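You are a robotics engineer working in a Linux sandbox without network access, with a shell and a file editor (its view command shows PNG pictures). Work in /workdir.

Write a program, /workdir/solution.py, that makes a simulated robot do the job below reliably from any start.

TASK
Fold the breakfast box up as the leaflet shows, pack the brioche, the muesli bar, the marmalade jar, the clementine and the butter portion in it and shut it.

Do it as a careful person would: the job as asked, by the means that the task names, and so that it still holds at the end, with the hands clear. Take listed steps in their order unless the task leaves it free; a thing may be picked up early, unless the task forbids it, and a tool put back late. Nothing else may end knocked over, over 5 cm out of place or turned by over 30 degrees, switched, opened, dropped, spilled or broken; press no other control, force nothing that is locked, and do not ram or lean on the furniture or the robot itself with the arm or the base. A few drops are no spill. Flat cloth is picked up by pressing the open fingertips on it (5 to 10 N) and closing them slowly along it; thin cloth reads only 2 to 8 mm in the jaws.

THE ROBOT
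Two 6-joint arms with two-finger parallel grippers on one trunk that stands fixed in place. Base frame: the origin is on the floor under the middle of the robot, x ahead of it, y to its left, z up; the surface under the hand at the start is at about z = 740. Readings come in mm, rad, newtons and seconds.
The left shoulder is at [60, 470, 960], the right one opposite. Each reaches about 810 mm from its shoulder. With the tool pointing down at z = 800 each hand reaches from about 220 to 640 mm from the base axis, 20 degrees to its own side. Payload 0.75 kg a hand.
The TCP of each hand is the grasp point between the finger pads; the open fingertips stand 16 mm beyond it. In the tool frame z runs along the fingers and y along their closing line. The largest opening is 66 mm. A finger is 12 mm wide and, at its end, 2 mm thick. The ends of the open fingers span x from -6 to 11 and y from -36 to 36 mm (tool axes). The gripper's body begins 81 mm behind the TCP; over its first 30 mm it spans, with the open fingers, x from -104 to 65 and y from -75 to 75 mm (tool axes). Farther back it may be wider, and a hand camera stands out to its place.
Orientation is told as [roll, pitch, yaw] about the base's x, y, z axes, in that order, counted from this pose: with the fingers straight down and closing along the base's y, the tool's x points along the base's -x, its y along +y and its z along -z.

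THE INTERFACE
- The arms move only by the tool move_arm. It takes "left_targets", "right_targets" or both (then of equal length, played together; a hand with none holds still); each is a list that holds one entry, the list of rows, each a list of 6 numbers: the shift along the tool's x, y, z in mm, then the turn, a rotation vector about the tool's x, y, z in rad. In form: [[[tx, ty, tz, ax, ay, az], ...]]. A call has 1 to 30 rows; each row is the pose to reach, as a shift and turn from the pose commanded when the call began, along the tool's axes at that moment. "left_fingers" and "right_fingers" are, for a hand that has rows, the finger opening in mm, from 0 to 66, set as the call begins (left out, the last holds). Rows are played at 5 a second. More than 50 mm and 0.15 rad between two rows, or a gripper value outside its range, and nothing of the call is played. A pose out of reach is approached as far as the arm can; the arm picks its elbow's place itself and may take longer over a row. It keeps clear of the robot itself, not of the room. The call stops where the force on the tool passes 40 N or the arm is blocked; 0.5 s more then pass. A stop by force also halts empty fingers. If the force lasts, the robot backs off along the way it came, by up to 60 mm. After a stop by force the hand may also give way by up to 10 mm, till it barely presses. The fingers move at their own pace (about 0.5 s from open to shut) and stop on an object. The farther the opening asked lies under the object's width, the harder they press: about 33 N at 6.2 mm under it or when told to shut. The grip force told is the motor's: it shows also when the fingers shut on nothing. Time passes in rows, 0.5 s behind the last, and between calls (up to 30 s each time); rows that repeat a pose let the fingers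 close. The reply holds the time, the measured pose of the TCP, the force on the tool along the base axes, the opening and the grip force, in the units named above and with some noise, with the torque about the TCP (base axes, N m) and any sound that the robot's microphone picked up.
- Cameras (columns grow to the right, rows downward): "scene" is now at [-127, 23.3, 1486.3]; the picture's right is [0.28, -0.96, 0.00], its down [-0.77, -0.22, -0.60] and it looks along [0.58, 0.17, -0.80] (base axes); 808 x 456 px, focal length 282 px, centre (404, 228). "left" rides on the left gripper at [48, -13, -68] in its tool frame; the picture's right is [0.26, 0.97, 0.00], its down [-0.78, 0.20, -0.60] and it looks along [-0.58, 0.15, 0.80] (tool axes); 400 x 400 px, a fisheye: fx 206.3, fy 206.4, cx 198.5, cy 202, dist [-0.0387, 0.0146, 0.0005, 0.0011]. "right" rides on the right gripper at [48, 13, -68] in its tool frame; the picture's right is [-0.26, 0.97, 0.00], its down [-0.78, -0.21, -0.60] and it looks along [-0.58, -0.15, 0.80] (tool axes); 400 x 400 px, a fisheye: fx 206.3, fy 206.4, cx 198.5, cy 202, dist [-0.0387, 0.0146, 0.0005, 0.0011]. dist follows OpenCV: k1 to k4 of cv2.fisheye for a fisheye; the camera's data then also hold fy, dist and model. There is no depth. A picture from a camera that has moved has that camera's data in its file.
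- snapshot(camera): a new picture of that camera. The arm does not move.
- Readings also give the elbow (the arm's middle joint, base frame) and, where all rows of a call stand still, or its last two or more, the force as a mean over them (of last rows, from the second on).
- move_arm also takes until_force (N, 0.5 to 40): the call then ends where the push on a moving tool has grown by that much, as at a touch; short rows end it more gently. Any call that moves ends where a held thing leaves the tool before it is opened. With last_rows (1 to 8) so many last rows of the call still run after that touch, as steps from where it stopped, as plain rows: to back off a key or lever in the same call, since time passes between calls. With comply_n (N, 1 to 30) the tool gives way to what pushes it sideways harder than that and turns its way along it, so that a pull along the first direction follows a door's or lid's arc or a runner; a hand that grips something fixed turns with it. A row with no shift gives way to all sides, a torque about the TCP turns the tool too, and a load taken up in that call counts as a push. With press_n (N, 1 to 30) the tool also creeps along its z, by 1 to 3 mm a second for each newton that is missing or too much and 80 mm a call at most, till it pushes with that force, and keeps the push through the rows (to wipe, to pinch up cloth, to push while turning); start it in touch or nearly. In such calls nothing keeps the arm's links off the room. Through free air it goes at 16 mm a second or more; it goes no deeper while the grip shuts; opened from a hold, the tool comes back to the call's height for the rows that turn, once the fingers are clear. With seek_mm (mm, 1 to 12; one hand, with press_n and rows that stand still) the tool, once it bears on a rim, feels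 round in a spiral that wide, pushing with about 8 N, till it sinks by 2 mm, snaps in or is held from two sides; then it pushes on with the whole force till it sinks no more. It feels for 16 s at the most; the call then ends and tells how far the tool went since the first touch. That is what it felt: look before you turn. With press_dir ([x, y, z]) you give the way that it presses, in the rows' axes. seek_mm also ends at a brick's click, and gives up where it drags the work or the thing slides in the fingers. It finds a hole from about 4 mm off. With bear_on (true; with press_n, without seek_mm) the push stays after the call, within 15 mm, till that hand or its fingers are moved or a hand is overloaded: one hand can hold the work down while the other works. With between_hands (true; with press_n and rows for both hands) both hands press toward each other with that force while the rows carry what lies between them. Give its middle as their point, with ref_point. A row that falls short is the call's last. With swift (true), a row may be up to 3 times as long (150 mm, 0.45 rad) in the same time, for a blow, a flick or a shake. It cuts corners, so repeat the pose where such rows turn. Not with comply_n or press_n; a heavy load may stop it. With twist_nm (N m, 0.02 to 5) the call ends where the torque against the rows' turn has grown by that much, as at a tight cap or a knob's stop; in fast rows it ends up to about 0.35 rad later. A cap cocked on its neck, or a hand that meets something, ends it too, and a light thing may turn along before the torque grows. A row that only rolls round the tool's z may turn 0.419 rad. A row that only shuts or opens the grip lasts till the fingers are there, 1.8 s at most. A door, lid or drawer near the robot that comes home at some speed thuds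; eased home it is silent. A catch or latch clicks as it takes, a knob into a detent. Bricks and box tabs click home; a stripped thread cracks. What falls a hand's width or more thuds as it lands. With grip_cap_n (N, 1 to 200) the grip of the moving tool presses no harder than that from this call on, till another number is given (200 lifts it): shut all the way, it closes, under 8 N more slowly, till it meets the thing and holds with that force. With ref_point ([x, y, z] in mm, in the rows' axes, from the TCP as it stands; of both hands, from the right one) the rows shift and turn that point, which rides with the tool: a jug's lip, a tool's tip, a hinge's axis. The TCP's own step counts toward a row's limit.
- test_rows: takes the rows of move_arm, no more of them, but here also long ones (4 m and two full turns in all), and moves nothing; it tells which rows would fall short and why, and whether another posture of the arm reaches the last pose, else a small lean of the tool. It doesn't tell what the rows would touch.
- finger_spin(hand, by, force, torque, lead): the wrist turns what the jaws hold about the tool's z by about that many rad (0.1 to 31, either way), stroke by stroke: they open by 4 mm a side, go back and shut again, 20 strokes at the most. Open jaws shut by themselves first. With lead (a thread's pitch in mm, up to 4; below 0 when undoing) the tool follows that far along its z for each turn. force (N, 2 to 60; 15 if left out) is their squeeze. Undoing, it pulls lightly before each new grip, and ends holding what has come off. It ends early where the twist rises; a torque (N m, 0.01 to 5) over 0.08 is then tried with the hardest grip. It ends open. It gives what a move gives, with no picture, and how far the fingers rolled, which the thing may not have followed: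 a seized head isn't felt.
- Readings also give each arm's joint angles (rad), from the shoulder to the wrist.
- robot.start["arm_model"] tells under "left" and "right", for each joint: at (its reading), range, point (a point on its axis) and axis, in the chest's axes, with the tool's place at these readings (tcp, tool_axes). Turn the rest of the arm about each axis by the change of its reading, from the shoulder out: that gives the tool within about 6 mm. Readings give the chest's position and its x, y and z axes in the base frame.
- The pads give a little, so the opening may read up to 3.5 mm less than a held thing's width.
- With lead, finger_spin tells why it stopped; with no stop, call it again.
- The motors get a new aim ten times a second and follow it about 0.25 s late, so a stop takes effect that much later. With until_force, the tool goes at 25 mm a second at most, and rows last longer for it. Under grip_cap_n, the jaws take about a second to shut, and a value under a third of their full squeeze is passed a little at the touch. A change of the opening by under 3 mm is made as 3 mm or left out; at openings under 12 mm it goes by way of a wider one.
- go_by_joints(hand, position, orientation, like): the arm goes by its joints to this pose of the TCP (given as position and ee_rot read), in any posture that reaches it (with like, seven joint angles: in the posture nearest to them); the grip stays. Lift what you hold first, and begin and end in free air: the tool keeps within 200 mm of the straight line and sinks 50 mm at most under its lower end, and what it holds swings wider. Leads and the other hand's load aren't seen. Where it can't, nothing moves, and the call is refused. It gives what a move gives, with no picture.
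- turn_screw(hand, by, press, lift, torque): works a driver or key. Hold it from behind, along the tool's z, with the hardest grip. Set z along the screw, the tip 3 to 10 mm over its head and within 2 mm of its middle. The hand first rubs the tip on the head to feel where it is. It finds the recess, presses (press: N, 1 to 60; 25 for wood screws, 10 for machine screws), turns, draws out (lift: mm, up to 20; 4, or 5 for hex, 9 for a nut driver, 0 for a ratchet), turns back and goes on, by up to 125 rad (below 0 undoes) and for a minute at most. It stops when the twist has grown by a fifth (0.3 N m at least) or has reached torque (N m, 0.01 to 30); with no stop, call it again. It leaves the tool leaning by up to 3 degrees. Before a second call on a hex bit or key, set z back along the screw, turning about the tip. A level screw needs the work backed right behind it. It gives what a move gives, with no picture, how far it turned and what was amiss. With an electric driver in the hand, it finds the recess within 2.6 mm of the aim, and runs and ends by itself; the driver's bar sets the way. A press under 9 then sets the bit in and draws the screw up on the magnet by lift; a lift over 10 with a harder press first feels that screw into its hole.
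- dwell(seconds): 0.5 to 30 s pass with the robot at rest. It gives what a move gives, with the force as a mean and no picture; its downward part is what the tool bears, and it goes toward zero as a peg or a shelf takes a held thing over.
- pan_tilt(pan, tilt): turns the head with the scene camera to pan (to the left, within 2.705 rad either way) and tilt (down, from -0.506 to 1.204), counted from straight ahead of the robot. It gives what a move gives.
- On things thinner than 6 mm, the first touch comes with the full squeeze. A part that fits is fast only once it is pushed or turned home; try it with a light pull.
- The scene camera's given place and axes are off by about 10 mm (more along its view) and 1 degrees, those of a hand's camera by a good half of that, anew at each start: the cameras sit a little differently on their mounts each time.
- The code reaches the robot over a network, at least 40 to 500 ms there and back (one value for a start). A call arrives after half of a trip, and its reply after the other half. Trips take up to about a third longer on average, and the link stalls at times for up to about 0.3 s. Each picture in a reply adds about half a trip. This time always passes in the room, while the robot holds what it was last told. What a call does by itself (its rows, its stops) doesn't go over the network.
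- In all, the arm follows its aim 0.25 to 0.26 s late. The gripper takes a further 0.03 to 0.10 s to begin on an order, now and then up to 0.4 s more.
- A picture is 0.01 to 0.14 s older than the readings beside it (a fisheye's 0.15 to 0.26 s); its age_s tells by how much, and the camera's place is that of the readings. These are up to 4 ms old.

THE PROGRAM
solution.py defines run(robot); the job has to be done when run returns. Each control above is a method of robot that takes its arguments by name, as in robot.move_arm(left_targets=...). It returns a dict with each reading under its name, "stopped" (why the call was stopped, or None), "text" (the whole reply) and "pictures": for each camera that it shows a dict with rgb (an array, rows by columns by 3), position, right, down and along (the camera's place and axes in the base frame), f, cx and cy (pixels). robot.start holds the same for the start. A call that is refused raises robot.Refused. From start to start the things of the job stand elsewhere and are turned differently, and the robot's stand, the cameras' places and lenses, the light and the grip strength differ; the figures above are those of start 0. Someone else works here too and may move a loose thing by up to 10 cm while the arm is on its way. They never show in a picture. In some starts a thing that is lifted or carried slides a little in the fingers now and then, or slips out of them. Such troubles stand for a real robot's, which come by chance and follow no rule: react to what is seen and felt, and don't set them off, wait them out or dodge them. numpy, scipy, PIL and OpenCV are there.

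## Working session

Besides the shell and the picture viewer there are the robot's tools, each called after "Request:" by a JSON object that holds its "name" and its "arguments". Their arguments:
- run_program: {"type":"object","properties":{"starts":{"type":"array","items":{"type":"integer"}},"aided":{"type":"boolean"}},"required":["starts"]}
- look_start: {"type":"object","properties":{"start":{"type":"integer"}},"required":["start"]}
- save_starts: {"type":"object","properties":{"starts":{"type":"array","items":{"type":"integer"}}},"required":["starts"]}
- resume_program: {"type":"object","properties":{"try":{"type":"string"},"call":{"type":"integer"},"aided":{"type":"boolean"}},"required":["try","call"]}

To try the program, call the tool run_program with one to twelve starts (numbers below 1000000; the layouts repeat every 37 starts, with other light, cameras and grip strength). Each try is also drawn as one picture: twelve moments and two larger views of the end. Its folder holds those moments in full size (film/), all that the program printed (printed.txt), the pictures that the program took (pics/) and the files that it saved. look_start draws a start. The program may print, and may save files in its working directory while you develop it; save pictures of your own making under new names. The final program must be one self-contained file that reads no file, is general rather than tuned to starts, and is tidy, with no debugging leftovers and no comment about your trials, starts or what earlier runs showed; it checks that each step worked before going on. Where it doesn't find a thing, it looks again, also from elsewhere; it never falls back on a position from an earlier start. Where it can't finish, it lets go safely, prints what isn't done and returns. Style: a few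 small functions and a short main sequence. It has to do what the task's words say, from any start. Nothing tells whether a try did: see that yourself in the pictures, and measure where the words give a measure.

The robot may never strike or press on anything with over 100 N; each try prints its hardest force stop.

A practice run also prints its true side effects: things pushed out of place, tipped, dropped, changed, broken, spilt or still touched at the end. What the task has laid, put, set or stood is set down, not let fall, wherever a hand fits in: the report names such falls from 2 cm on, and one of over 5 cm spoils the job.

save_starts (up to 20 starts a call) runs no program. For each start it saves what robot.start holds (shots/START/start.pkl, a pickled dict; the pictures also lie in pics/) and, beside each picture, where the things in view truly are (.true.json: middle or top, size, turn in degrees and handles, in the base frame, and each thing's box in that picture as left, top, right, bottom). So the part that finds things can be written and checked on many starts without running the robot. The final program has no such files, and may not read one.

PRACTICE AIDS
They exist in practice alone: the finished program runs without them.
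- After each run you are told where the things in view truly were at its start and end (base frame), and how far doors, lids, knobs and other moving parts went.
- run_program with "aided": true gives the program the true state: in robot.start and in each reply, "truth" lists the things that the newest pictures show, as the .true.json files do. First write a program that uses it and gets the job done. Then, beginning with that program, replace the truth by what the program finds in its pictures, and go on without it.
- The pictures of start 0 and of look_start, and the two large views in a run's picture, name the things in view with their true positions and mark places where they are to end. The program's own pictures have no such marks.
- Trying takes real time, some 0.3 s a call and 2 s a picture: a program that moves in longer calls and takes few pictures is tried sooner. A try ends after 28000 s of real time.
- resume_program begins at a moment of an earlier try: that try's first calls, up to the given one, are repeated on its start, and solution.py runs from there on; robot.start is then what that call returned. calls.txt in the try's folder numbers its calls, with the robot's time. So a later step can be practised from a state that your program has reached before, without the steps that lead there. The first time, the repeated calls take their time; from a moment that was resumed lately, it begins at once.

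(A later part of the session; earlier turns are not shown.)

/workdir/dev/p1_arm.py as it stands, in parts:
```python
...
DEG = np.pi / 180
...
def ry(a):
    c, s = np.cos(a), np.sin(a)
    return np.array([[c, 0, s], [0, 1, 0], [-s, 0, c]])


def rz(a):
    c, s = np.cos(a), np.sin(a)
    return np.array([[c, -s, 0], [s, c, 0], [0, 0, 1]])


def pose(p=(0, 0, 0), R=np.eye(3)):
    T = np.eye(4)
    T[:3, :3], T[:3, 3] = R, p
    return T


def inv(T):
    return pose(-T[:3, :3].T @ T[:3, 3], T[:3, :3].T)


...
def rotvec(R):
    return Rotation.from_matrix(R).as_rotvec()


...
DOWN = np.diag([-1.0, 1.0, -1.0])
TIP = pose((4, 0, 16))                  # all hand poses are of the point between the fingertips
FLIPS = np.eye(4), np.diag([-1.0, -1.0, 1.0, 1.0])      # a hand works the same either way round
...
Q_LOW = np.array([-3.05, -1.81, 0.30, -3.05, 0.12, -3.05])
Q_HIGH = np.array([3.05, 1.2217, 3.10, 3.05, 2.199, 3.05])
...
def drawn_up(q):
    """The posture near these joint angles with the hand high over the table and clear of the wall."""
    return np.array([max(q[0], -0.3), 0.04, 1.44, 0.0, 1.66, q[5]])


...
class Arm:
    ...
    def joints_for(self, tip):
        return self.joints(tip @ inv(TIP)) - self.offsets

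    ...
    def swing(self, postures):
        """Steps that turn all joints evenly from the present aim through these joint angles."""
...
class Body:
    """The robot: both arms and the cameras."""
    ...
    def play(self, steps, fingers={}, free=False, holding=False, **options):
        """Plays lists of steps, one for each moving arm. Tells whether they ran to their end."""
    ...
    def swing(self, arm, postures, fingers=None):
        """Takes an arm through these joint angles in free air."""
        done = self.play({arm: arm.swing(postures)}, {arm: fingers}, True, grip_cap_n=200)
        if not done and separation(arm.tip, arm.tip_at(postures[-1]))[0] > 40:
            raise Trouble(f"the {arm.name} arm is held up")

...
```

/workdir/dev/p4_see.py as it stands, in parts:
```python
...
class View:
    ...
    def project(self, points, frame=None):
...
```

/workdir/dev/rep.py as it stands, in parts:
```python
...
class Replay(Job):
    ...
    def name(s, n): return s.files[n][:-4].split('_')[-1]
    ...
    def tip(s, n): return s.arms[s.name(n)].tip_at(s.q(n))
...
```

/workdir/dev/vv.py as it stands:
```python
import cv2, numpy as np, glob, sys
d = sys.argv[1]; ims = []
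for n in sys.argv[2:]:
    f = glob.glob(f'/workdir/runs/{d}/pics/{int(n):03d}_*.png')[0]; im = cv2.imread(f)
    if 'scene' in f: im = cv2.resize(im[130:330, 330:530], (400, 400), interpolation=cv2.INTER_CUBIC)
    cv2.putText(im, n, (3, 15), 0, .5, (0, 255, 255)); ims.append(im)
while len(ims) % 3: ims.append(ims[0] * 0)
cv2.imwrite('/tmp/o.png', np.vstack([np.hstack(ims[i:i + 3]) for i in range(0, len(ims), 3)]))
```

View /tmp/o.png

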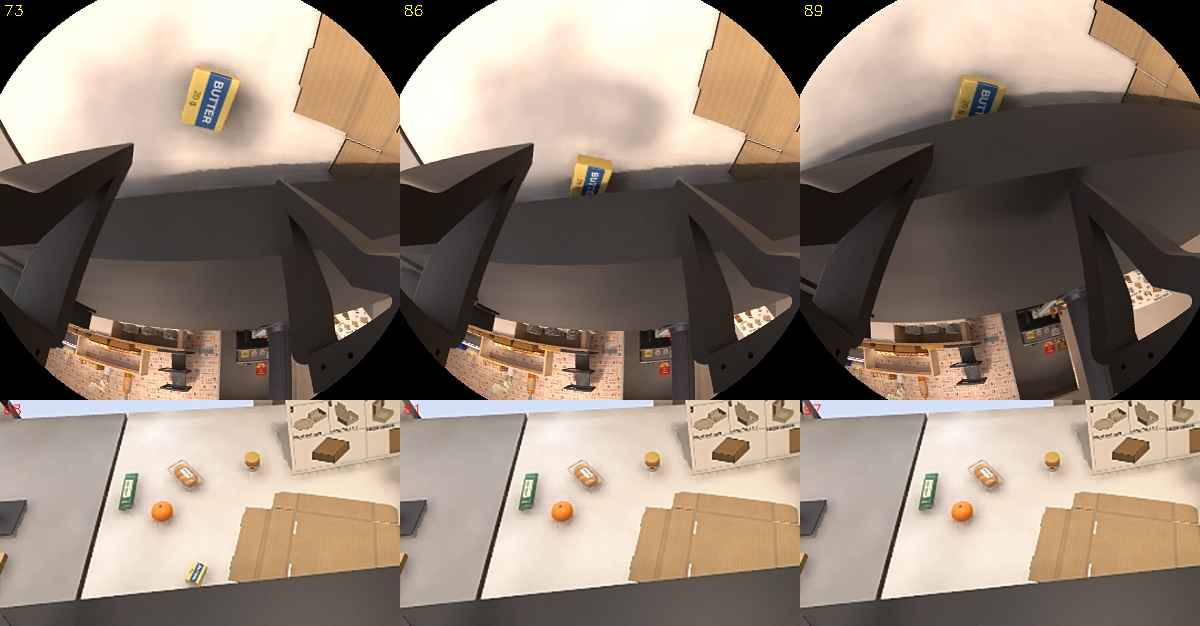

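```bash
cd /workdir; cat > /tmp/a.py <<'E'
r = Replay('129_start121')
ims=[]
for n in (73,89,627,97):
    v=r.v(n); im=cv2.resize(np.clip(np.asarray(v.lens['rgb'])*2.2,0,255).astype(np.uint8),None,fx=2,fy=2,interpolation=cv2.INTER_CUBIC)
    for (x,z),c in (((190,850),(255,0,0)),((160,830),(0,255,0)),((160,790),(0,255,255))):
        P=v.project(np.array([(x,y,z) for y in range(-500,500,10)],float))*2
        for p in P: cv2.circle(im,tuple(np.clip(p,-9,5000).round().astype(int).tolist()),2,c,-1)
    if n==97: im=im[300:900,500:1100]
    ims.append(cv2.resize(im,(600,600)))
cv2.imwrite('/tmp/o.png', np.vstack([np.hstack(ims[:2]),np.hstack(ims[2:])])[...,::-1])
E
python dev/rep.py /tmp/a.py
```

```text
(no output)
```

View /tmp/o.png

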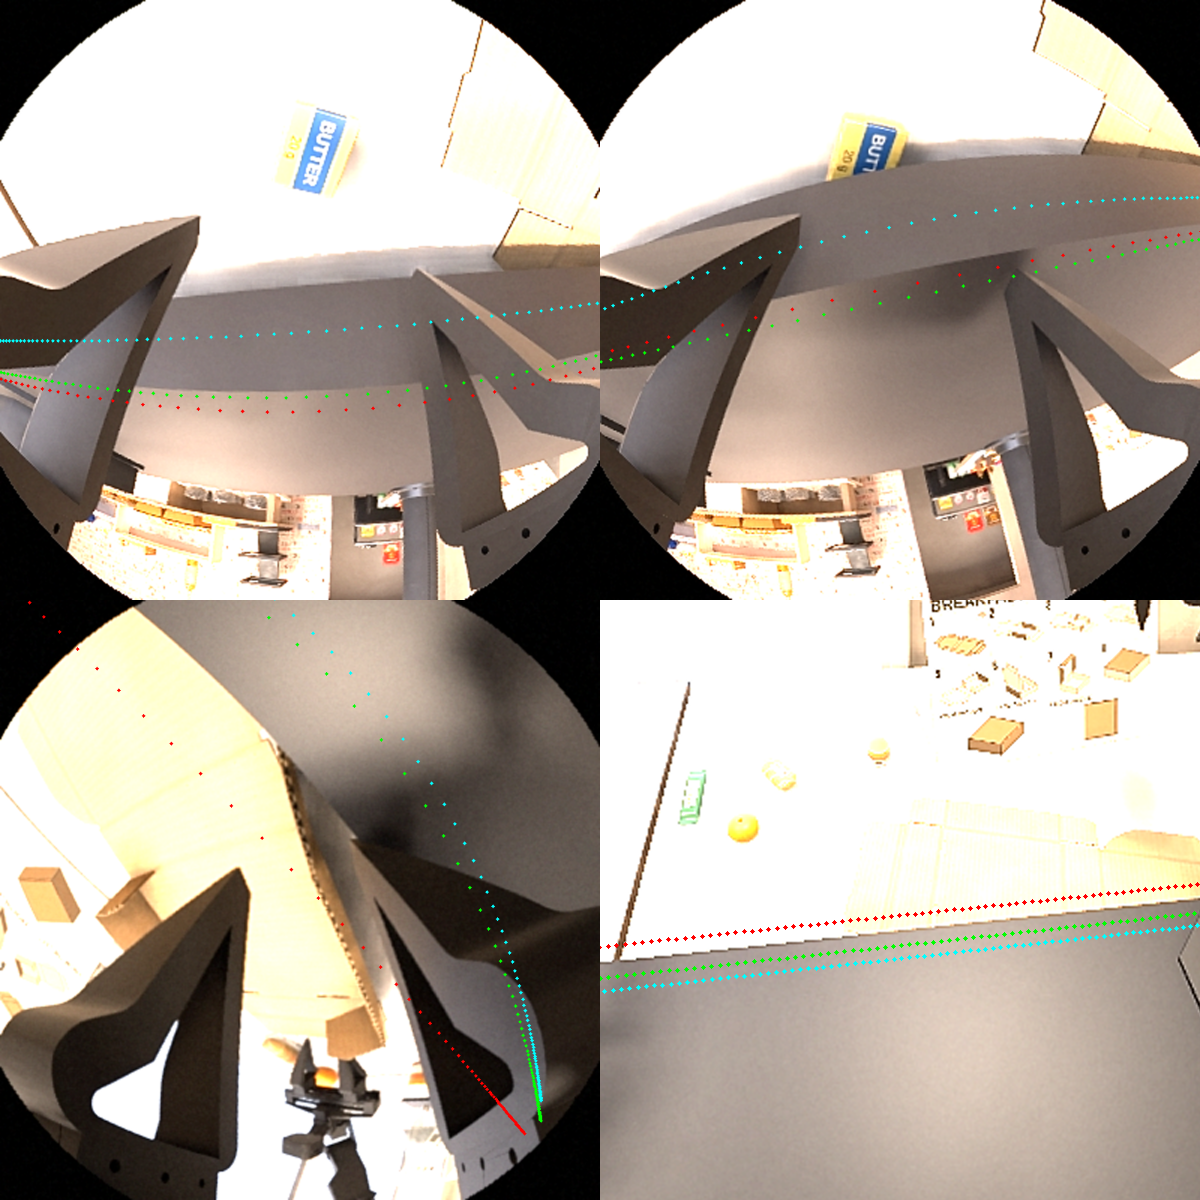

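```bash
cd /workdir; grep -l "left the tool" runs/1[0-2]*/log.txt | while read f; do echo $f; grep -B2 "left the tool" $f | grep -v "^--" | cut -c1-170 | head -9; done | head -90; ls runs | grep -cE "^1[0-2][0-9]_"; cat dev/e55.py | head -60
```

```text
runs/109_start5/log.txt
grip hand[-2. -1. -7.] box[-154.  234.    9.] yaw-83 tilt0 g2.8 e[ 2 -1 -4] F[-2 -4  4] o33 box[429, -192, 741] -7 t0 
  look 563 box[429, -192, 741] -7 t0 farFE=86  ERR [ 0.1 -0.1 -0.6] {'far front ear': (90, 86), 'near front ear': (90, 83), 'front': (90, 46)}
  !! stopped in row 14 (right hand): the held thing left the tool; the commanded pose is now the measured one
runs/111_start10/log.txt
marmalade jar left 0.86 [554. -36.   0.] [ 280.  280. -120.] tilt 42
grip hand[  2.  -0. -11.] box[212. 109.  20.] yaw-60 tilt0 g7.0 e[-4 -1 -6] F[-4  4  2] o39 box[314, -91, 742] -14 t0 
  !! stopped in row 14 (left hand): the held thing left the tool; the commanded pose is now the measured one
brioche left 1.20 [522. 135.  39.] [280.  60.  90.] tilt 0
grip hand[ -2.  -0. -10.] box[195. 296.  17.] yaw29 tilt0 g3.0 e[-1  2 -4] F[-8  5  2] o51 box[363, -180, 741] 7 t0 
  !! stopped in row 6 (left hand): the held thing left the tool; the commanded pose is now the measured one
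muesli bar right 2.90 [285.  67.  62.] [ 359. -178.    7.] tilt 0
grip hand[ 1.  1. -9.] box[-51. 249.   9.] yaw54 tilt0 g5.1 e[ 1 -3 -6] F[-2 -6  3] o33 box[363, -179, 741] 7 t0 
  !! stopped in row 6 (right hand): the held thing left the tool; the commanded pose is now the measured one
runs/111_start12/log.txt
butter portion right 3.15 [307.  65. -60.] [ 463. -143.  -76.] tilt 6
grip hand[ 5. -2. -6.] box[-41. 197.   8.] yaw-75 tilt0 g4.1 e[ 1 -2 -4] F[ -4 -12   3] o42 box[391, -124, 741] 13 t0 
  !! stopped in row 11 (right hand): the held thing left the tool; the commanded pose is now the measured one
runs/111_start3/log.txt
marmalade jar right 3.13 [301.  59.   0.] [431. -88.   7.] tilt 0
grip hand[  1.   1. -11.] box[-70. 209.  20.] yaw11 tilt0 g5.8 e[-2 -2 -5] F[ 0 -1  1] o39 box[397, -139, 741] 7 t0 
  !! stopped in row 8 (right hand): the held thing left the tool; the commanded pose is now the measured one
runs/119_start7/log.txt
butter portion right 2.65 [309. 154. -74.] [ 487. -222.  -90.] tilt 23
grip hand[-4. -1. -0.] box[-114.  337.    8.] yaw-74 tilt0 g3.2 e[2 1 0] F[1 0 3] o33 box[423, -180, 741] 0 t0 
  !! stopped in row 4 (right hand): the held thing left the tool; the commanded pose is now the measured one
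runs/122_start45/log.txt
brioche right 2.97 [278.  64.  90.] [ 429. -226. -173.] tilt 7
grip hand[ -2.   1. -11.] box[-133.  243.   17.] yaw82 tilt0 g3.7 e[ 0 -2 -5] F[3 8 4] o51 box[446, -162, 741] 7 t0 
  !! stopped in row 7 (right hand): the held thing left the tool; the commanded pose is now the measured one
runs/122_start51/log.txt
clementine right 3.06 [248.  70.   0.] [ 380. -131.  -30.] tilt 18
grip hand[ -1.   0. -11.] box[-174.  250.   19.] yaw65 tilt1 g2.0 e[ 0  0 -3] F[-2 -6  3] o50 box[426, -181, 741] 0 t0 
  !! stopped in row 21 (right hand): the held thing left the tool; the commanded pose is now the measured one
runs/127_start60/log.txt
brioche left 0.96 [590.  60. -10.] [480. 280.   0.] tilt 30
grip hand[  0.  -1. -10.] box[193. 379.  17.] yaw-9 tilt0 g5.0 e[ 2 -1 -3] F[-11   9   3] o51 box[388, -318, 742] 0 t0 farFE=86 nearBE=85 
  !! stopped in row 6 (left hand): the held thing left the tool; the commanded pose is now the measured one
123
def run(robot):
    steps(begin(robot), raise_sides, fold_ears, fold_front, raise_back, fold_lid_edges, pack, shut_lid)
```

```bash
cd /workdir; for d in 111_start12 111_start3 122_start51 122_start45; do echo == $d; grep -A8 "left the tool" runs/$d/log.txt | cut -c1-200; done; cat > /tmp/a.py <<'E'
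r = Replay('129_start112')
for n in r.ns[-75:]:
    print(n, r.name(n)[0], *([r.tip(n)[:3,3].round().astype(int).tolist()] if r.name(n)!='scene' else []), end=' | ')
E
python dev/rep.py /tmp/a.py
```

```text
== 111_start12
  !! stopped in row 11 (right hand): the held thing left the tool; the commanded pose is now the measured one
set hand[13. 24. 70.] box[-37. 199.   8.] yaw-80 tilt0 g0.1 e[0 0 0] F[-2 -4 -1] o21 box[391, -124, 741] 13 t0 
  food 548 butt H 0.70 [ 2.   5.  -0.1]
butter portion right 3.15 [310.  67. -65.] [ 463. -143.  -76.] tilt 6
grip hand[ 5. -2. -6.] box[-37. 199.   8.] yaw-80 tilt0 g4.6 e[ 2 -1 -4] F[-4 -8  2] o42 box[391, -124, 741] 13 t0 
  look 556 box[391, -124, 741] 13 t0  ERR [ 1.3 -0.2 -0.2] {'far wing': (89, 86)}
set hand[ 3. -2. -6.] box[ 63. -43.  11.] yaw88 tilt0 g5.0 e[ 0 -1 -1] F[1 1 2] o42 box[391, -124, 741] 13 t0 
  food 564 mues H 0.49 [ 1.6 -1.1  1.7]
muesli bar left 1.20 [592. 303.  90.] [280.  60.  90.] tilt 0
== 111_start3
  !! stopped in row 8 (right hand): the held thing left the tool; the commanded pose is now the measured one
set hand[-1.  4. 71.] box[-65. 209.  20.] yaw7 tilt0 g0.1 e[0 0 0] F[-1 -4  0] o15 box[397, -139, 741] 7 t0 
  food 652 marm H 0.97 [-0.6  0.4  0. ]
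marmalade jar right 3.13 [304.  59.   0.] [431. -88.   7.] tilt 0
grip hand[  0.   1. -10.] box[-64. 208.  20.] yaw7 tilt0 g7.2 e[ 0 -1 -4] F[0 2 2] o39 box[397, -139, 741] 7 t0 
  look 660 box[397, -139, 741] 7 t0 
set hand[  0.   0. -10.] box[43. 47. 23.] yaw13 tilt0 g6.8 e[ 0 -1 -1] F[ 0 -1  3] o39 box[397, -139, 741] 7 t0 
== shut_lid 663 t=1646
frame [ 394. -141.    7.] foot 2.0 [2.0, 2.4, 3.3] 1s
== 122_start51
  !! stopped in row 21 (right hand): the held thing left the tool; the commanded pose is now the measured one
set hand[-0.  3. 70.] box[-134.  179.   19.] yaw49 tilt1 g0.0 e[0 0 0] F[-2 -4 -1] o23 box[426, -181, 741] 0 t0 
  food 612 clem H 0.62 [ 2.3 -1.   0. ]
clementine right 3.07 [292.  -3.   0.] [ 380. -131.  150.] tilt 0
grip hand[  5.   0. -12.] box[-130.  180.   19.] yaw50 tilt0 g3.0 e[ 3 -2 -4] F[0 1 3] o49 box[426, -181, 741] 0 t0 
  look 620 box[426, -181, 741] 0 t0 
set hand[  7.  -0. -12.] box[-44.  46.  22.] yaw20 tilt1 g3.3 e[ 0 -1 -2] F[ 0 -1  3] o49 box[426, -181, 741] 0 t0 
  food 628 mues H 0.48 [0.8 3.8 0.6]
muesli bar left 1.20 [502. 220.   1.] [280.  60.  30.] tilt 0
== 122_start45
  !! stopped in row 7 (right hand): the held thing left the tool; the commanded pose is now the measured one
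set hand[ 1.  9. 59.] box[-130.  248.   17.] yaw81 tilt0 g0.0 e[0 0 0] F[3 8 2] o26 box[446, -162, 741] 7 t0 
  food 680 brio H 0.60 [-0.9  0.1 -0.9]
brioche right 2.97 [280.  66.  87.] [ 429. -226. -173.] tilt 7
grip hand[  3.   0. -12.] box[-132.  250.   17.] yaw81 tilt0 g2.3 e[-2 -2 -6] F[ -6 -11   2] o51 box[446, -162, 741] 7 t0 
  look 688 box[446, -162, 741] 7 t0 
set hand[  4.   0. -12.] box[-21. -61.  21.] yaw1 tilt5 g2.9 e[-2 -1 -1] F[-1 -1  6] o50 box[446, -162, 741] 7 t0 
== shut_lid 693 t=1668
frame [ 440. -165.    7.] foot 4.8 [1.2, 2.1, 3.2] 0s
479 r [585, -474, 871] | 480 s | 490 s | 494 l [426, -34, 813] | 495 s | 502 r [405, -504, 901] | 503 s | 512 s | 516 r [463, -31, 825] | 517 s | 523 r [405, -73, 825] | 524 s | 526 s | 527 s | 531 r [303, 127, 827] | 538 s | 539 s | 542 r [310, 131, 832] | 549 s | 550 s | 553 l [233, 249, 1066] | 557 l [497, 152, 822] | 566 s | 567 s | 570 l [234, 248, 1067] | 575 r [366, 22, 823] | 582 r [508, -198, 825] | 583 s | 587 s | 588 s | 591 l [234, 249, 1066] | 595 l [375, 225, 978] | 599 l [332, 123, 888] | 604 l [576, 183, 829] | 614 s | 615 s | 618 l [233, 248, 1069] | 623 r [362, 21, 832] | 629 r [390, -121, 843] | 630 s | 634 s | 635 s | 638 l [232, 249, 1068] | 642 l [506, 283, 831] | 651 s | 652 s | 655 l [233, 249, 1069] | 659 l [376, 225, 979] | 663 l [332, 123, 888] | 667 r [381, 24, 832] | 673 r [472, -116, 844] | 674 s | 678 s | 679 s | 682 l [233, 249, 1068] | 686 l [436, 258, 824] | 695 s | 696 s | 699 l [231, 250, 1069] | 703 l [377, 223, 977] | 707 l [331, 124, 889] | 712 r [380, 20, 827] | 720 s | 721 s | 724 l [233, 248, 1067] | 728 l [376, 224, 978] | 732 l [332, 124, 887] | 736 r [239, 114, 831] | 743 r [424, -226, 843] | 744 s | 748 s | 749 s | 754 l [421, -9, 814] | 755 s | 769 s | 
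```

```bash
cd /workdir; python dev/vv.py 129_start112 587 634 696 720 748 743
```

```text
(no output)
```

View /tmp/o.png

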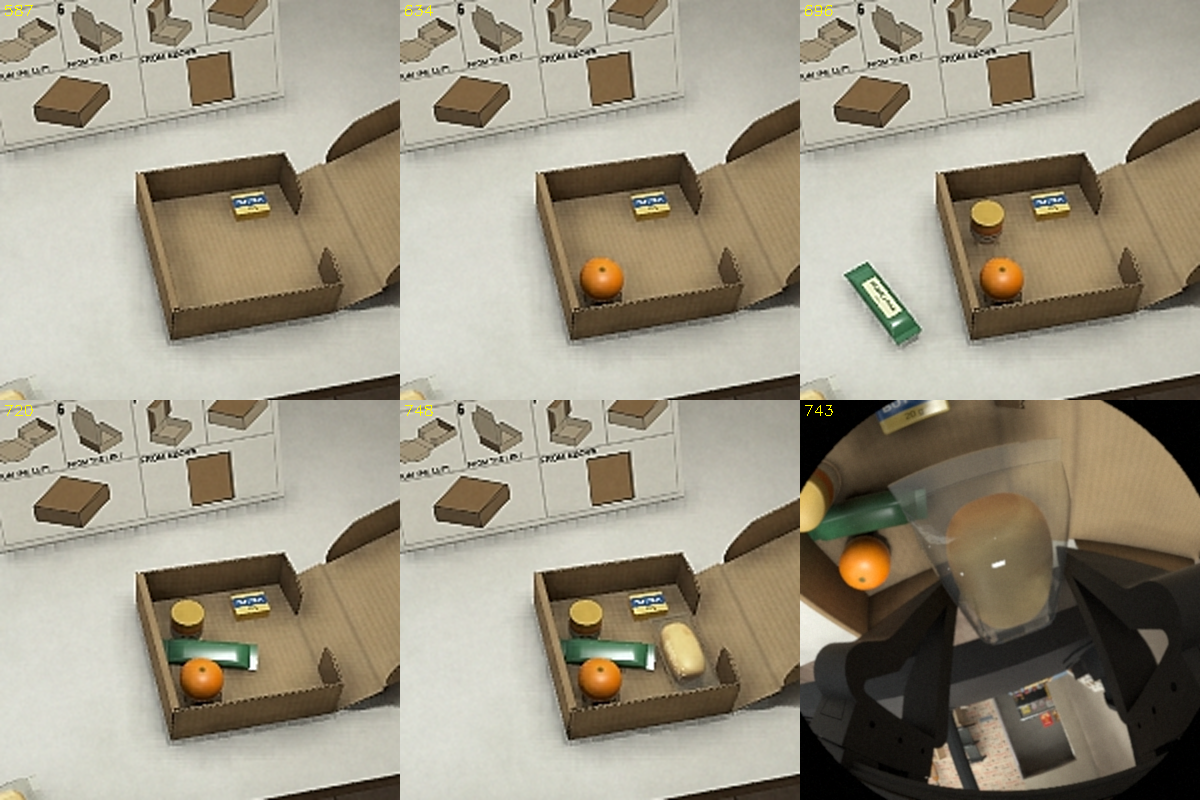

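```bash
cd /workdir; cat mk; grep -l test_rows dev/*.py | head -3; ls dev | grep -v "^e[0-9]" | tr '\n' ' '; cat dev/dbg*.py | head -120
```

```text
#!/bin/sh
cd /workdir; cat dev/p1_arm.py dev/p2_box.py dev/p2b_food.py dev/p3_room.py dev/p4_see.py dev/p5_fold.py dev/p6_front.py dev/p7_lid.py dev/p7b_pack.py dev/p8_job.py dev/p9_run.py dev/dbg.py dev/aid.py "$@" > solution.py
dev/e2.py
aid.py all.pkl an10.py an9.py armdata.pkl armfit.py armfit2.py callof.py dbg.py e_cal.py f1.py fingfit.py fitshape.py flatfit.py kin.py lay.py lib0.py mont.py off.py p0_head.py p1_arm.py p2_box.py p2b_food.py p3_room.py p4_see.py p5_fold.py p6_front.py p7_lid.py p7b_pack.py p8_job.py p9_run.py plan0.py rep.py rooms.pkl sub.py t1.py t_cal.py t_cal2.py t_clear.py t_food.py t_food2.py t_in.py t_lay.py t_pack.py t_track.py t_wing.py t_zone.py top.py v.py vis0.py vs.py vv.py 
# ---- debugging aids
import pickle, json
np.set_printoptions(suppress=True, precision=1, linewidth=200)
SHORT = {'left side':'far','right side':'near','left front ear':'farFE','right front ear':'nearFE','left back ear':'farBE','right back ear':'nearBE','front wall':'front','wall top':'top','inner wall':'inner','back wall':'back','lid':'lid','left lid wing':'farW','right lid wing':'nearW','lid flap':'flap'}
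def tbox(truth):
    t = [t for t in truth if t['name'] == 'breakfast box'][0]
    B = pose((t['centre'][0], t['centre'][1], 740), rz((t['yaw'] - 180) * DEG))
    H = {SHORT[x['name'][14:]]: x for x in truth if x['name'][14:] in SHORT}
    P = [((0, 0), t['centre'])] + [(FLAT[k], x['centre']) for k, x in H.items() if k in FLAT and x['centre'][2] < 746]
    if len(P) > 2:
        f = lambda d: np.r_[np.concatenate([(apply(B @ pose((d[0], d[1], 0), rz(d[2] * DEG)), (*p, 0)) - c)[:2] for p, c in P]), d[2]]
        d = least_squares(f, np.zeros(3), loss='cauchy').x
        B = B @ pose((d[0], d[1], 0), rz(d[2] * DEG))
    return B
FLAT = dict(far=(130.5, 0), near=(-130.5, 0), front=(0, 125.6), back=(0, -125.6), lid=(0, -246.1), flap=(0, -362.7))
def tang(b, k): return ([t['now'] for t in b.reply['truth'] if SHORT.get(t['name'][14:]) == k] + [np.nan])[0]
_seen = {}
def tstate(truth):
    o = ''
    for t in truth or []:
        n = t['name'][14:]
        if t['name'] == 'breakfast box': o += f"box{[int(c) for c in t['centre']]} {(t['yaw'])%360-180:.0f} t{t['tilt']} "
        if n in SHORT and abs(t['now'] - _seen.get(n, 0)) > 1.5: _seen[n] = t['now']; o += f"{SHORT[n]}={t['now']:.0f} "
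    return o
def say(b, tag, arm, B):
    r = b.reply; x = [l for l in r['text'].split('\n') if not l.startswith(('left_', 'right_', 'chest', 'head', 'time_s', 'left joints', 'right joints', 'stops so'))]
    print(f"{tag:8s} tip{apply(inv(B), arm.tip[:3, 3])} aim{apply(inv(B), arm.aim[:3, 3])} F{(B[:3,:3].T @ arm.force).round(0)} o{arm.opening} g{r[arm.name + '_finger_force']} | {tstate(r.get('truth'))}", *x)
def felt(a):
    e = a.joints(a.told) - a.q - a.lead(a.goal); w = 1 / np.array([3, 20, 10, 4, 4, 4])
    A = np.array([a.strain_for(a.q, f) for f in np.eye(3)]).T
    return np.linalg.lstsq(A * w[:, None], e * w, rcond=None)[0]
OFFS = {12: ([-33.8, -2.0, -6.0, 65.3, 43.7, -36.2], [-6.7, -14.1, 17.2, 44.0, -31.2, -35.6]), 26: ([11.8,12.7,-10.5,-54.2,12.2,-47.0], [-7.0,1.6,-10.9,19.2,18.9,-8.0])}
def setup(robot, n):
    b = Body(Counting(robot)); b.left.offsets, b.right.offsets = np.array(OFFS[n]) / 1000
    return b, b.left, b.right
_play = Body.play
def _play2(self, *a, **k):
    ok = _play(self, *a, **k)
    if not ok: print('  !!', *[l[:160] for l in self.reply['text'].split('\n') if 'reach' in l or 'stopped' in l])
    return ok
Body.play = _play2
LONG = dict(farFE='far front ear', nearFE='near front ear', farBE='far back ear', nearBE='near back ear', farW='far wing', nearW='near wing')
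_ang = {}; _last = [None]
def truebox(b, look=None):
    tr = b.robot.snapshot(camera=look)['truth'] if look else b.reply['truth']
    _last[0] = tr
    for t in tr:
        k = SHORT.get(t['name'][14:])
        if k: _ang[LONG.get(k, k)] = t['now']
    return Box(tbox(tr), {**dict.fromkeys(PANELS, 0.0), **_ang})
def rp(b, tag, arm):
    e = arm.tip[:3, 3] - arm.aim[:3, 3]
    snd = [l for l in b.reply['text'].split('\n') if 'heard' in l]
    print(tag, f"e{e.round().astype(int)} F{arm.force.round().astype(int)} o{arm.opening:.0f}", tstate(b.reply.get('truth')), *snd)
NCALL = [0]
class Counting:
    def __init__(s, r): s.r = r
    def __getattr__(s, k):
        v = getattr(s.r, k)
        if k in ('start', 'Refused'): return v
        NCALL[0] += 1; return v
```

```bash
cd /workdir; cat dev/aid.py; cat res; cat dev/sub.py; cat > dev/e70.py <<'E'
def run(robot):
    b = Body(robot); arm = b.left
    b.play({a: a.swing([drawn_up(a.goal), drawn_up(np.eye(6)[0] * 0.15)]) for a in b.arms}, free=True)
    first = True
    for flip in FLIPS:
      for yaw in (0, 25):
        for lean in (0, 18, 30, 42, 54):
            R = rz(yaw*DEG) @ ry(lean * DEG) @ DOWN
            T = pose((300, 136, 900), R) @ flip
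            q = arm.joints_for(T)
            b.swing(arm, [drawn_up(arm.goal), drawn_up(q), np.clip(q, Q_LOW, Q_HIGH)], 50)
            xs = list(range(290, 109, -10))
            rows = []
            for x in xs:
                D = inv(arm.told) @ pose((x, 136, 746), R) @ flip @ inv(TIP)
                rows.append([float(v) for v in (*D[:3, 3], *rotvec(D[:3, :3]))])
            r = robot.test_rows(left_targets=[rows])
            t = r['text'] if isinstance(r, dict) else str(r)
            print(int(flip[0,0]), yaw, lean, t[:330 if first else 150].replace('\n', ' '))
            first = False
E
cat dev/p1_arm.py dev/p2_box.py dev/p2b_food.py dev/p3_room.py dev/p4_see.py dev/e70.py > solution.py
```

```text
import time
SIZES = {'brioche': (115, 52, 34), 'muesli bar': (115, 33, 18), 'marmalade jar': (40, 40, 40), 'clementine': (52, 52, 38), 'butter portion': (44, 32, 16)}
class TF:
    def __init__(s, t): s.frame, s.size = pose(t['centre'], rz(t['yaw'] * DEG)), np.array(SIZES[t['name']], float)
_best = Room.best_frame
def _best2(self, box, tasks, *a):
    t = time.time(); F = _best(self, box, tasks, *a); B = Box(F, box.angles)
    print('frame', place_of(F).round(), 'foot %.1f' % self.footing(box, F[None])[0], [float(round(max(self.ease(a, p(B)) for p in ps), 1)) for a, *ps in tasks], '%.0fs' % (time.time() - t))
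    return F
Room.best_frame = _best2
def adopt(arm, T, force):
    T = T @ max(FLIPS, key=lambda f: (T @ f)[:3, 0] @ arm.tip[:3, 0])
    q = arm.joints_for(T); arm.rows([(q, arm.strain_for(q, force))]); return T
import builtins, traceback, copy
LOG = []; _out = []
def logto():
    f = open('log.txt', 'w', buffering=1); globals()['print'] = lambda *a, **k: builtins.print(*a, file=f, **k)
def pack_view(v):
    return dict({k: x for k, x in v.lens.items() if k != 'rgb'}, png=cv2.imencode('.png', np.asarray(v.lens['rgb']))[1]), v.frame
def unpack_view(p): return View(dict(p[0], rgb=cv2.imdecode(p[0]['png'], 1)), p[1])
_truths = []
def _picture(self, camera):
    r = self.robot.snapshot(camera=camera); _truths.append(r.get('truth') or []); return r['pictures'][camera]
Body.picture = _picture
def true_now(job):
    tr = list({t['name']: t for t in sum(_truths[-2:], [])}.values())
    for t in tr:
        k = SHORT.get(t['name'][14:])
        if k: _ang[LONG.get(k, k)] = t['now']
    F = job.gauge @ tbox(tr) if any(t['name'] == 'breakfast box' for t in tr) else job.box.frame
    return tr, Box(F, {**dict.fromkeys(PANELS, 0.0), **_ang})
_look = Job.look; _view = Job.view; _views = []
def _view2(self, *a, **k):
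    v = _view(self, *a, **k); _views.append(v); del _views[:-2]; return v
Job.view = _view2
AIDED = [False]
def _look2(job, arm, *a, **k):
    pred = (job.box.frame, dict(job.box.angles)); ok = _look(job, arm, *a, **k)
    if not _truths[-1]: print('  look', NCALL[0], place_of(job.box.frame), {n: round(x) for n, x in job.box.angles.items() if abs(x - pred[1][n]) > 2}, ok); return ok
    tr, box = true_now(job); vis = {LONG.get(SHORT[t['name'][14:]], SHORT[t['name'][14:]]) for t in tr if t['name'][14:] in SHORT}
    LOG.append(dict(n=NCALL[0], arm=arm.name, views=[pack_view(v) for v in _views], pred=pred, args=a, true=(box.frame, dict(box.angles)), got=(job.box.frame, dict(job.box.angles)), truth=tr))
    dp = place_of(job.box.frame) - place_of(box.frame); da = {n: (round(job.box.angles[n]), round(box.angles[n])) for n in vis if n not in ('top', 'inner') and abs(job.box.angles[n] - box.angles[n]) > 7}
    print('  look', NCALL[0], tstate(tr), *(['ERR', dp, da] if da or (abs(dp) > (5, 5, 1.5)).any() else []))
    if not ok: print('  !! poor fit')
    return ok
Job.look = _look2
MARKS = {}
def mark(job, name):
    print('==', name, NCALL[0], 't=%.0f' % job.body.reply['time_s'])
    MARKS[name] = copy.deepcopy(dict(n=NCALL[0], arms=[vars(a) for a in job.body.arms], box=(job.box.frame, job.box.angles), head=job.head, gauge=job.gauge, ang=_ang,
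                       room=(job.room.leaflet, job.room.table), food={f.name: (f.frame, f.packed) for f in job.room.food}))
def restore(robot, blob):
    import base64; s = min(pickle.loads(base64.b64decode(blob)), key=lambda s: sum(np.abs(a['reading'][:3, 3] - robot.start[a['name'] + '_position']).sum() for a in s['arms'])); job = Job(Counting(robot)); NCALL[0] = s['n']
    for a, v in zip(job.body.arms, s['arms']): vars(a).update(v); a.read(robot.start)
    job.box, job.head, job.gauge, job.room = Box(*s['box']), s['head'], s['gauge'], Room(*s['room']); _ang.update(s['ang'])
    for f in job.room.food:
        F, p = s['food'].get(f.name, (None, False)); f.frame, f.packed = (F, p) if isinstance(p, bool) else (lying(place_of(F)), False)
    return job
def begin(robot):
    logto()
    if 'STATE' in globals(): return restore(robot, STATE)
    job = Job(Counting(robot)); assert attempt(job, Job.survey); job.gauge = np.eye(4)
    job.truth0 = tr = list({t['name']: t for t in sum(_truths, [])}.values())
    if tr:
        job.gauge = job.box.frame @ inv(tbox(tr))
        print('cal', place_of(job.box.frame) - place_of(tbox(tr)), *[(a.offsets * 1000).round() for a in job.body.arms], place_of(job.room.leaflet), place_of(job.room.table))
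    return job
def steps(job, *ss):
    try:
        for step in ss: mark(job, step.__name__); assert attempt(job, step)
        mark(job, 'end')
    except Exception:
        print(traceback.format_exc()[-700:])
    d = dict(log=LOG, flog=FLOG, marks=MARKS, cal=[(a.offsets, a.mount) for a in job.body.arms], head=job.head, room=(job.room.leaflet, job.room.table), gauge=job.gauge)
    if hasattr(job, 'shots'): d.update(survey=[pack_view(job.scene)] + [pack_view(s[0]) for a in job.shots for s in job.shots[a]], qs=[s[1:] for a in job.shots for s in job.shots[a]], truth0=job.truth0)
    pickle.dump(d, open('log.pkl', 'wb'))
def st(job, tag, arm):
    if not job.body.reply.get('truth'): return rp(job.body, tag, arm)
    b = job.body; tr = b.reply['truth']; C = inv(Box(job.gauge @ tbox(tr)).crease('front'))
    h = apply(C, apply(arm.tip, [(0, s * arm.opening / 2, 0) for s in (-1, 1)])); h = h[np.argsort(-h[:, 0])]
    print(tag, 'out', h[0, ::2].round(), 'in', h[1, ::2].round(), 'o%.0f' % arm.opening, 'e', (C[:3, :3] @ (arm.tip - arm.aim)[:3, 3]).round(), 'F', C[:3, :3] @ felt(arm), 'box', apply(C, job.box.crease('front')[:3, 3])[:2].round(),
          *['%s%.0f' % (k[0] + k[-2:] * ('E' in k), tang(b, k)) for k in ('front', 'top', 'inner', 'far', 'farFE', 'near', 'nearFE')], *[l for l in b.reply['text'].split('\n') if 'heard' in l])
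FLOG = []
def dbg_food(job, food, view, frame, c):
    t = [t for t in _truths[-1] + (sum(_truths, []) if NCALL[0] < 40 else []) if t['name'] == food.name]; e = None
    if t:
        e = place_of(frame) - place_of(getattr(job, 'gauge', np.eye(4)) @ pose(t[0]['centre'], rz(t[0]['yaw'] * DEG))); e[2] = 0 if food.round else (e[2] + 90) % 180 - 90
    if not FLOG or FLOG[-1]['id'] != (id(view), NCALL[0]): FLOG.append(dict(id=(id(view), NCALL[0]), n=NCALL[0], view=pack_view(view), truth=_truths[-1], box=(job.box.frame, dict(job.box.angles)), name=food.name))
    if not view.distant or c < 0.35 or (t and np.abs(e).max() > 10): print('  food', NCALL[0], food.name[:4], 'S' if view.distant else 'H', '%.2f' % c, place_of(frame).round() if e is None else e)
def fp(job, tag, arm, food):
    t = [t for t in job.body.reply.get('truth') or [] if t['name'] == food.name]; o = ''
    if t: c = apply(job.gauge, t[0]['centre']); o = 'hand%s box%s yaw%.0f tilt%s' % (apply(inv(arm.tip), c).round(), apply(inv(job.box.frame), c).round(), (t[0]['yaw'] - place_of(job.box.frame)[2] + 90) % 180 - 90, t[0]['tilt'])
    rp(job.body, '%s %s g%.1f' % (tag, o, job.body.reply[arm.name + '_finger_force']), arm)
def keep(job, shots, scene): job.shots, job.scene = shots, scene
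#!/usr/bin/env python
import sys, pickle, base64, subprocess
args = sys.argv[1:]; scripts = [a for a in args if a.endswith('.py')]; ss = []
for a in args:
    if a in scripts: continue
    run, name = a.split(':'); s = pickle.load(open(f'/workdir/runs/{run}/log.pkl', 'rb'))['marks'][name]; ss.append(s); print('resume', run, 'call', s['n'])
subprocess.run(['/workdir/mk', *scripts])
open('/workdir/solution.py', 'a').write('\nSTATE = %r\n' % base64.b64encode(pickle.dumps(ss)))
def sub(f, a, b, n=1):
    f = '/workdir/dev/' + f; s = open(f).read(); assert a in s, (f, a); open(f, 'w').write(s.replace(a, b) if n == 0 else s.replace(a, b, n))
def swap(f, name, new):
    """Replaces a top-level function or class."""
    import re
    f = '/workdir/dev/' + f; s = open(f).read(); m = re.search(r'^(def|class) %s\b.*?(?=^\S|\Z)' % name, s[:], re.S | re.M)
    i = m.start(); j = re.compile(r'^\S', re.M).search(s, s.index('\n', i)); j = j.start() if j else len(s)
    open(f, 'w').write(s[:i] + (new.strip('\n') + ('\n\n\n' if j < len(s) else '\n') if new else '') + s[j:])
```

Request:
{"name": "run_program", "arguments": {"starts": [10]}}

```text
start 10: the program ran to its end; ended at 87 s after 42 calls; force stops 0; side effects: none; picture: runs/133_start10/film.png
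truly, at the start (base frame, mm): breakfast box middle [264.0, -195.0, 741.0], turned 165.0 degrees; brioche middle [520.0, 138.0, 757.0], turned -144.0 degrees; breakfast box inside top [263.0, -197.0, 743.0], turned 165.0 degrees; muesli bar middle [335.0, 146.0, 749.0], turned 98.0 degrees; marmalade jar middle [547.0, -38.0, 760.0], turned 106.0 degrees; clementine middle [412.0, 190.0, 759.0], turned 159.0 degrees; butter portion middle [246.0, 107.0, 748.0], turned 156.0 degrees; breakfast box front wall middle [297.0, -74.0, 741.0], turned to -0.0 degrees (shut 90.0, open 0.0); breakfast box wall top middle [305.0, -43.0, 741.0], turned to -0.0 degrees (shut 90.0, open 0.0); breakfast box left front ear middle [422.0, -111.0, 741.0], turned to -0.0 degrees (shut 90.0, open 0.0); breakfast box left side middle [390.0, -230.0, 741.0], turned to 0.0 degrees (shut 90.0, open 0.0); breakfast box inner wall middle [314.0, -12.0, 741.0], turned to -0.0 degrees (shut 90.0, open 0.0); breakfast box right front ear middle [170.0, -42.0, 741.0], turned to -0.0 degrees (shut 90.0, open 0.0); breakfast box right side middle [138.0, -161.0, 741.0], turned to 0.0 degrees (shut 90.0, open 0.0); breakfast box back wall middle [230.0, -316.0, 741.0], turned to -0.0 degrees (shut 90.0, open 0.0); breakfast box left back ear middle [357.0, -348.0, 741.0], turned to 0.0 degrees (shut 90.0, open 0.0)
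truly, at the end (base frame, mm): breakfast box middle [264.0, -195.0, 741.0], turned 165.0 degrees; brioche middle [520.0, 138.0, 757.0], turned -144.0 degrees; breakfast box inside top [263.0, -197.0, 743.0], turned 165.0 degrees; muesli bar middle [335.0, 146.0, 749.0], turned 98.0 degrees; marmalade jar middle [547.0, -38.0, 760.0], turned 106.0 degrees; clementine middle [412.0, 190.0, 759.0], turned 159.0 degrees; butter portion middle [246.0, 107.0, 748.0], turned 156.0 degrees; breakfast box inner wall middle [314.0, -12.0, 741.0], turned to -0.0 degrees (shut 90.0, open 0.0); breakfast box wall top middle [305.0, -43.0, 741.0], turned to -0.0 degrees (shut 90.0, open 0.0); breakfast box front wall middle [297.0, -74.0, 741.0], turned to -0.0 degrees (shut 90.0, open 0.0); breakfast box right front ear middle [170.0, -42.0, 741.0], turned to -0.0 degrees (shut 90.0, open 0.0); breakfast box left front ear middle [422.0, -111.0, 741.0], turned to -0.0 degrees (shut 90.0, open 0.0); leaflet middle [623.0, -339.0, 873.0], turned -83.0 degrees; breakfast box left back ear middle [357.0, -348.0, 741.0], turned to 0.0 degrees (shut 90.0, open 0.0); breakfast box left lid wing middle [314.0, -468.0, 741.0], turned to 0.0 degrees (shut 90.0, open 0.0); breakfast box right side middle [138.0, -161.0, 741.0], turned to 0.0 degrees (shut 90.0, open 0.0)
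truly, parts that move: breakfast box front wall turns from 90 (shut) to 0 (open) degrees: -0 at the start, -0 to -0 on the way, -0 at the end; breakfast box wall top turns from 90 (shut) to 0 (open) degrees: -0 at the start, -0 to -0 on the way, -0 at the end; breakfast box left front ear turns from 90 (shut) to 0 (open) degrees: -0 at the start, -0 to -0 on the way, -0 at the end; breakfast box left side turns from 90 (shut) to 0 (open) degrees: 0 at the start, 0 to 0 on the way, 0 at the end; breakfast box inner wall turns from 90 (shut) to 0 (open) degrees: -0 at the start, -0 to -0 on the way, -0 at the end; breakfast box right front ear turns from 90 (shut) to 0 (open) degrees: -0 at the start, -0 to -0 on the way, -0 at the end; breakfast box right side turns from 90 (shut) to 0 (open) degrees: 0 at the start, 0 to 0 on the way, 0 at the end; breakfast box back wall turns from 90 (shut) to 0 (open) degrees: -0 at the start, -0 to -0 on the way, -0 at the end
, 16, 17, 18, 19 (row 14: the arm would meet the robot's body; short by 7.0 mm and 0.0 rad; no clear posture rea
1 25 0 left hand would fall short: row 9, 10, 11, 12, 13, 14, 15, 16, 17, 18, 19 (row 9: the arm would meet the robot's body; short by 10.0 mm and 0.0 rad; n
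1 25 18 left hand would fall short: row 11, 12, 13, 14, 15, 16, 17, 18, 19 (row 11: the arm would meet the robot's body; short by 11.0 mm and 0.0 rad; no clea
1 25 30 left hand would fall short: row 12, 13, 14, 15, 16, 17, 18, 19 (row 12: the arm would meet the robot's body; short by 9.0 mm and 0.0 rad; no clear pos
1 25 42 left hand would fall short: row 12, 13, 14, 15, 16, 17, 18, 19 (row 12: the arm would meet the robot's body; short by 5.0 mm and 0.0 rad; no clear pos
1 25 54 left hand would fall short: row 13, 14, 15, 16, 17, 18, 19 (row 13: the arm would meet the robot's body; short by 11.0 mm and 0.0 rad; no clear postur
-1 0 0 left hand would fall short: row 10, 11, 12, 13, 14, 15, 16, 17, 18, 19 (row 10: the arm would meet the robot's body; short by 9.0 mm and 0.0 rad; no c
-1 0 18 left hand would fall short: row 12, 13, 14, 15, 16, 17, 18, 19 (row 12: the arm would meet the robot's body; short by 7.0 mm and 0.0 rad; no clear pos
-1 0 30 left hand would fall short: row 13, 14, 15, 16, 17, 18, 19 (row 13: the arm would meet the robot's body; short by 11.0 mm and 0.0 rad; no clear postur
-1 0 42 left hand would fall short: row 13, 14, 15, 16, 17, 18, 19 (row 13: the arm would meet the robot's body; short by 7.0 mm and 0.0 rad; no clear posture
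-1 0 54 left hand would fall short: row 14, 15, 16, 17, 18, 19 (row 14: the arm would meet the robot's body; short by 12.0 mm and 0.0 rad; no clear posture re
-1 25 0 left hand would fall short: row 8, 9, 10, 11, 12, 13, 14, 15, 16, 17, 18, 19 (row 8: the arm would meet the robot's body; short by 7.0 mm and 0.0 rad;
-1 25 18 left hand would fall short: row 10, 11, 12, 13, 14, 15, 16, 17, 18, 19 (row 10: the arm would meet the robot's body; short by 7.0 mm and 0.0 rad; no c
-1 25 30 left hand would fall short: row 11, 12, 13, 14, 15, 16, 17, 18, 19 (row 11: the arm would meet the robot's body; short by 5.0 mm and 0.0 rad; no clear
-1 25 42 left hand would fall short: row 12, 13, 14, 15, 16, 17, 18, 19 (row 12: the arm would meet the robot's body; short by 9.0 mm and 0.0 rad; no clear pos
-1 25 54 left hand would fall short: row 12, 13, 14, 15, 16, 17, 18, 19 (row 12: the arm would meet the robot's body; short by 5.0 mm and 0.0 rad; no clear pos
```

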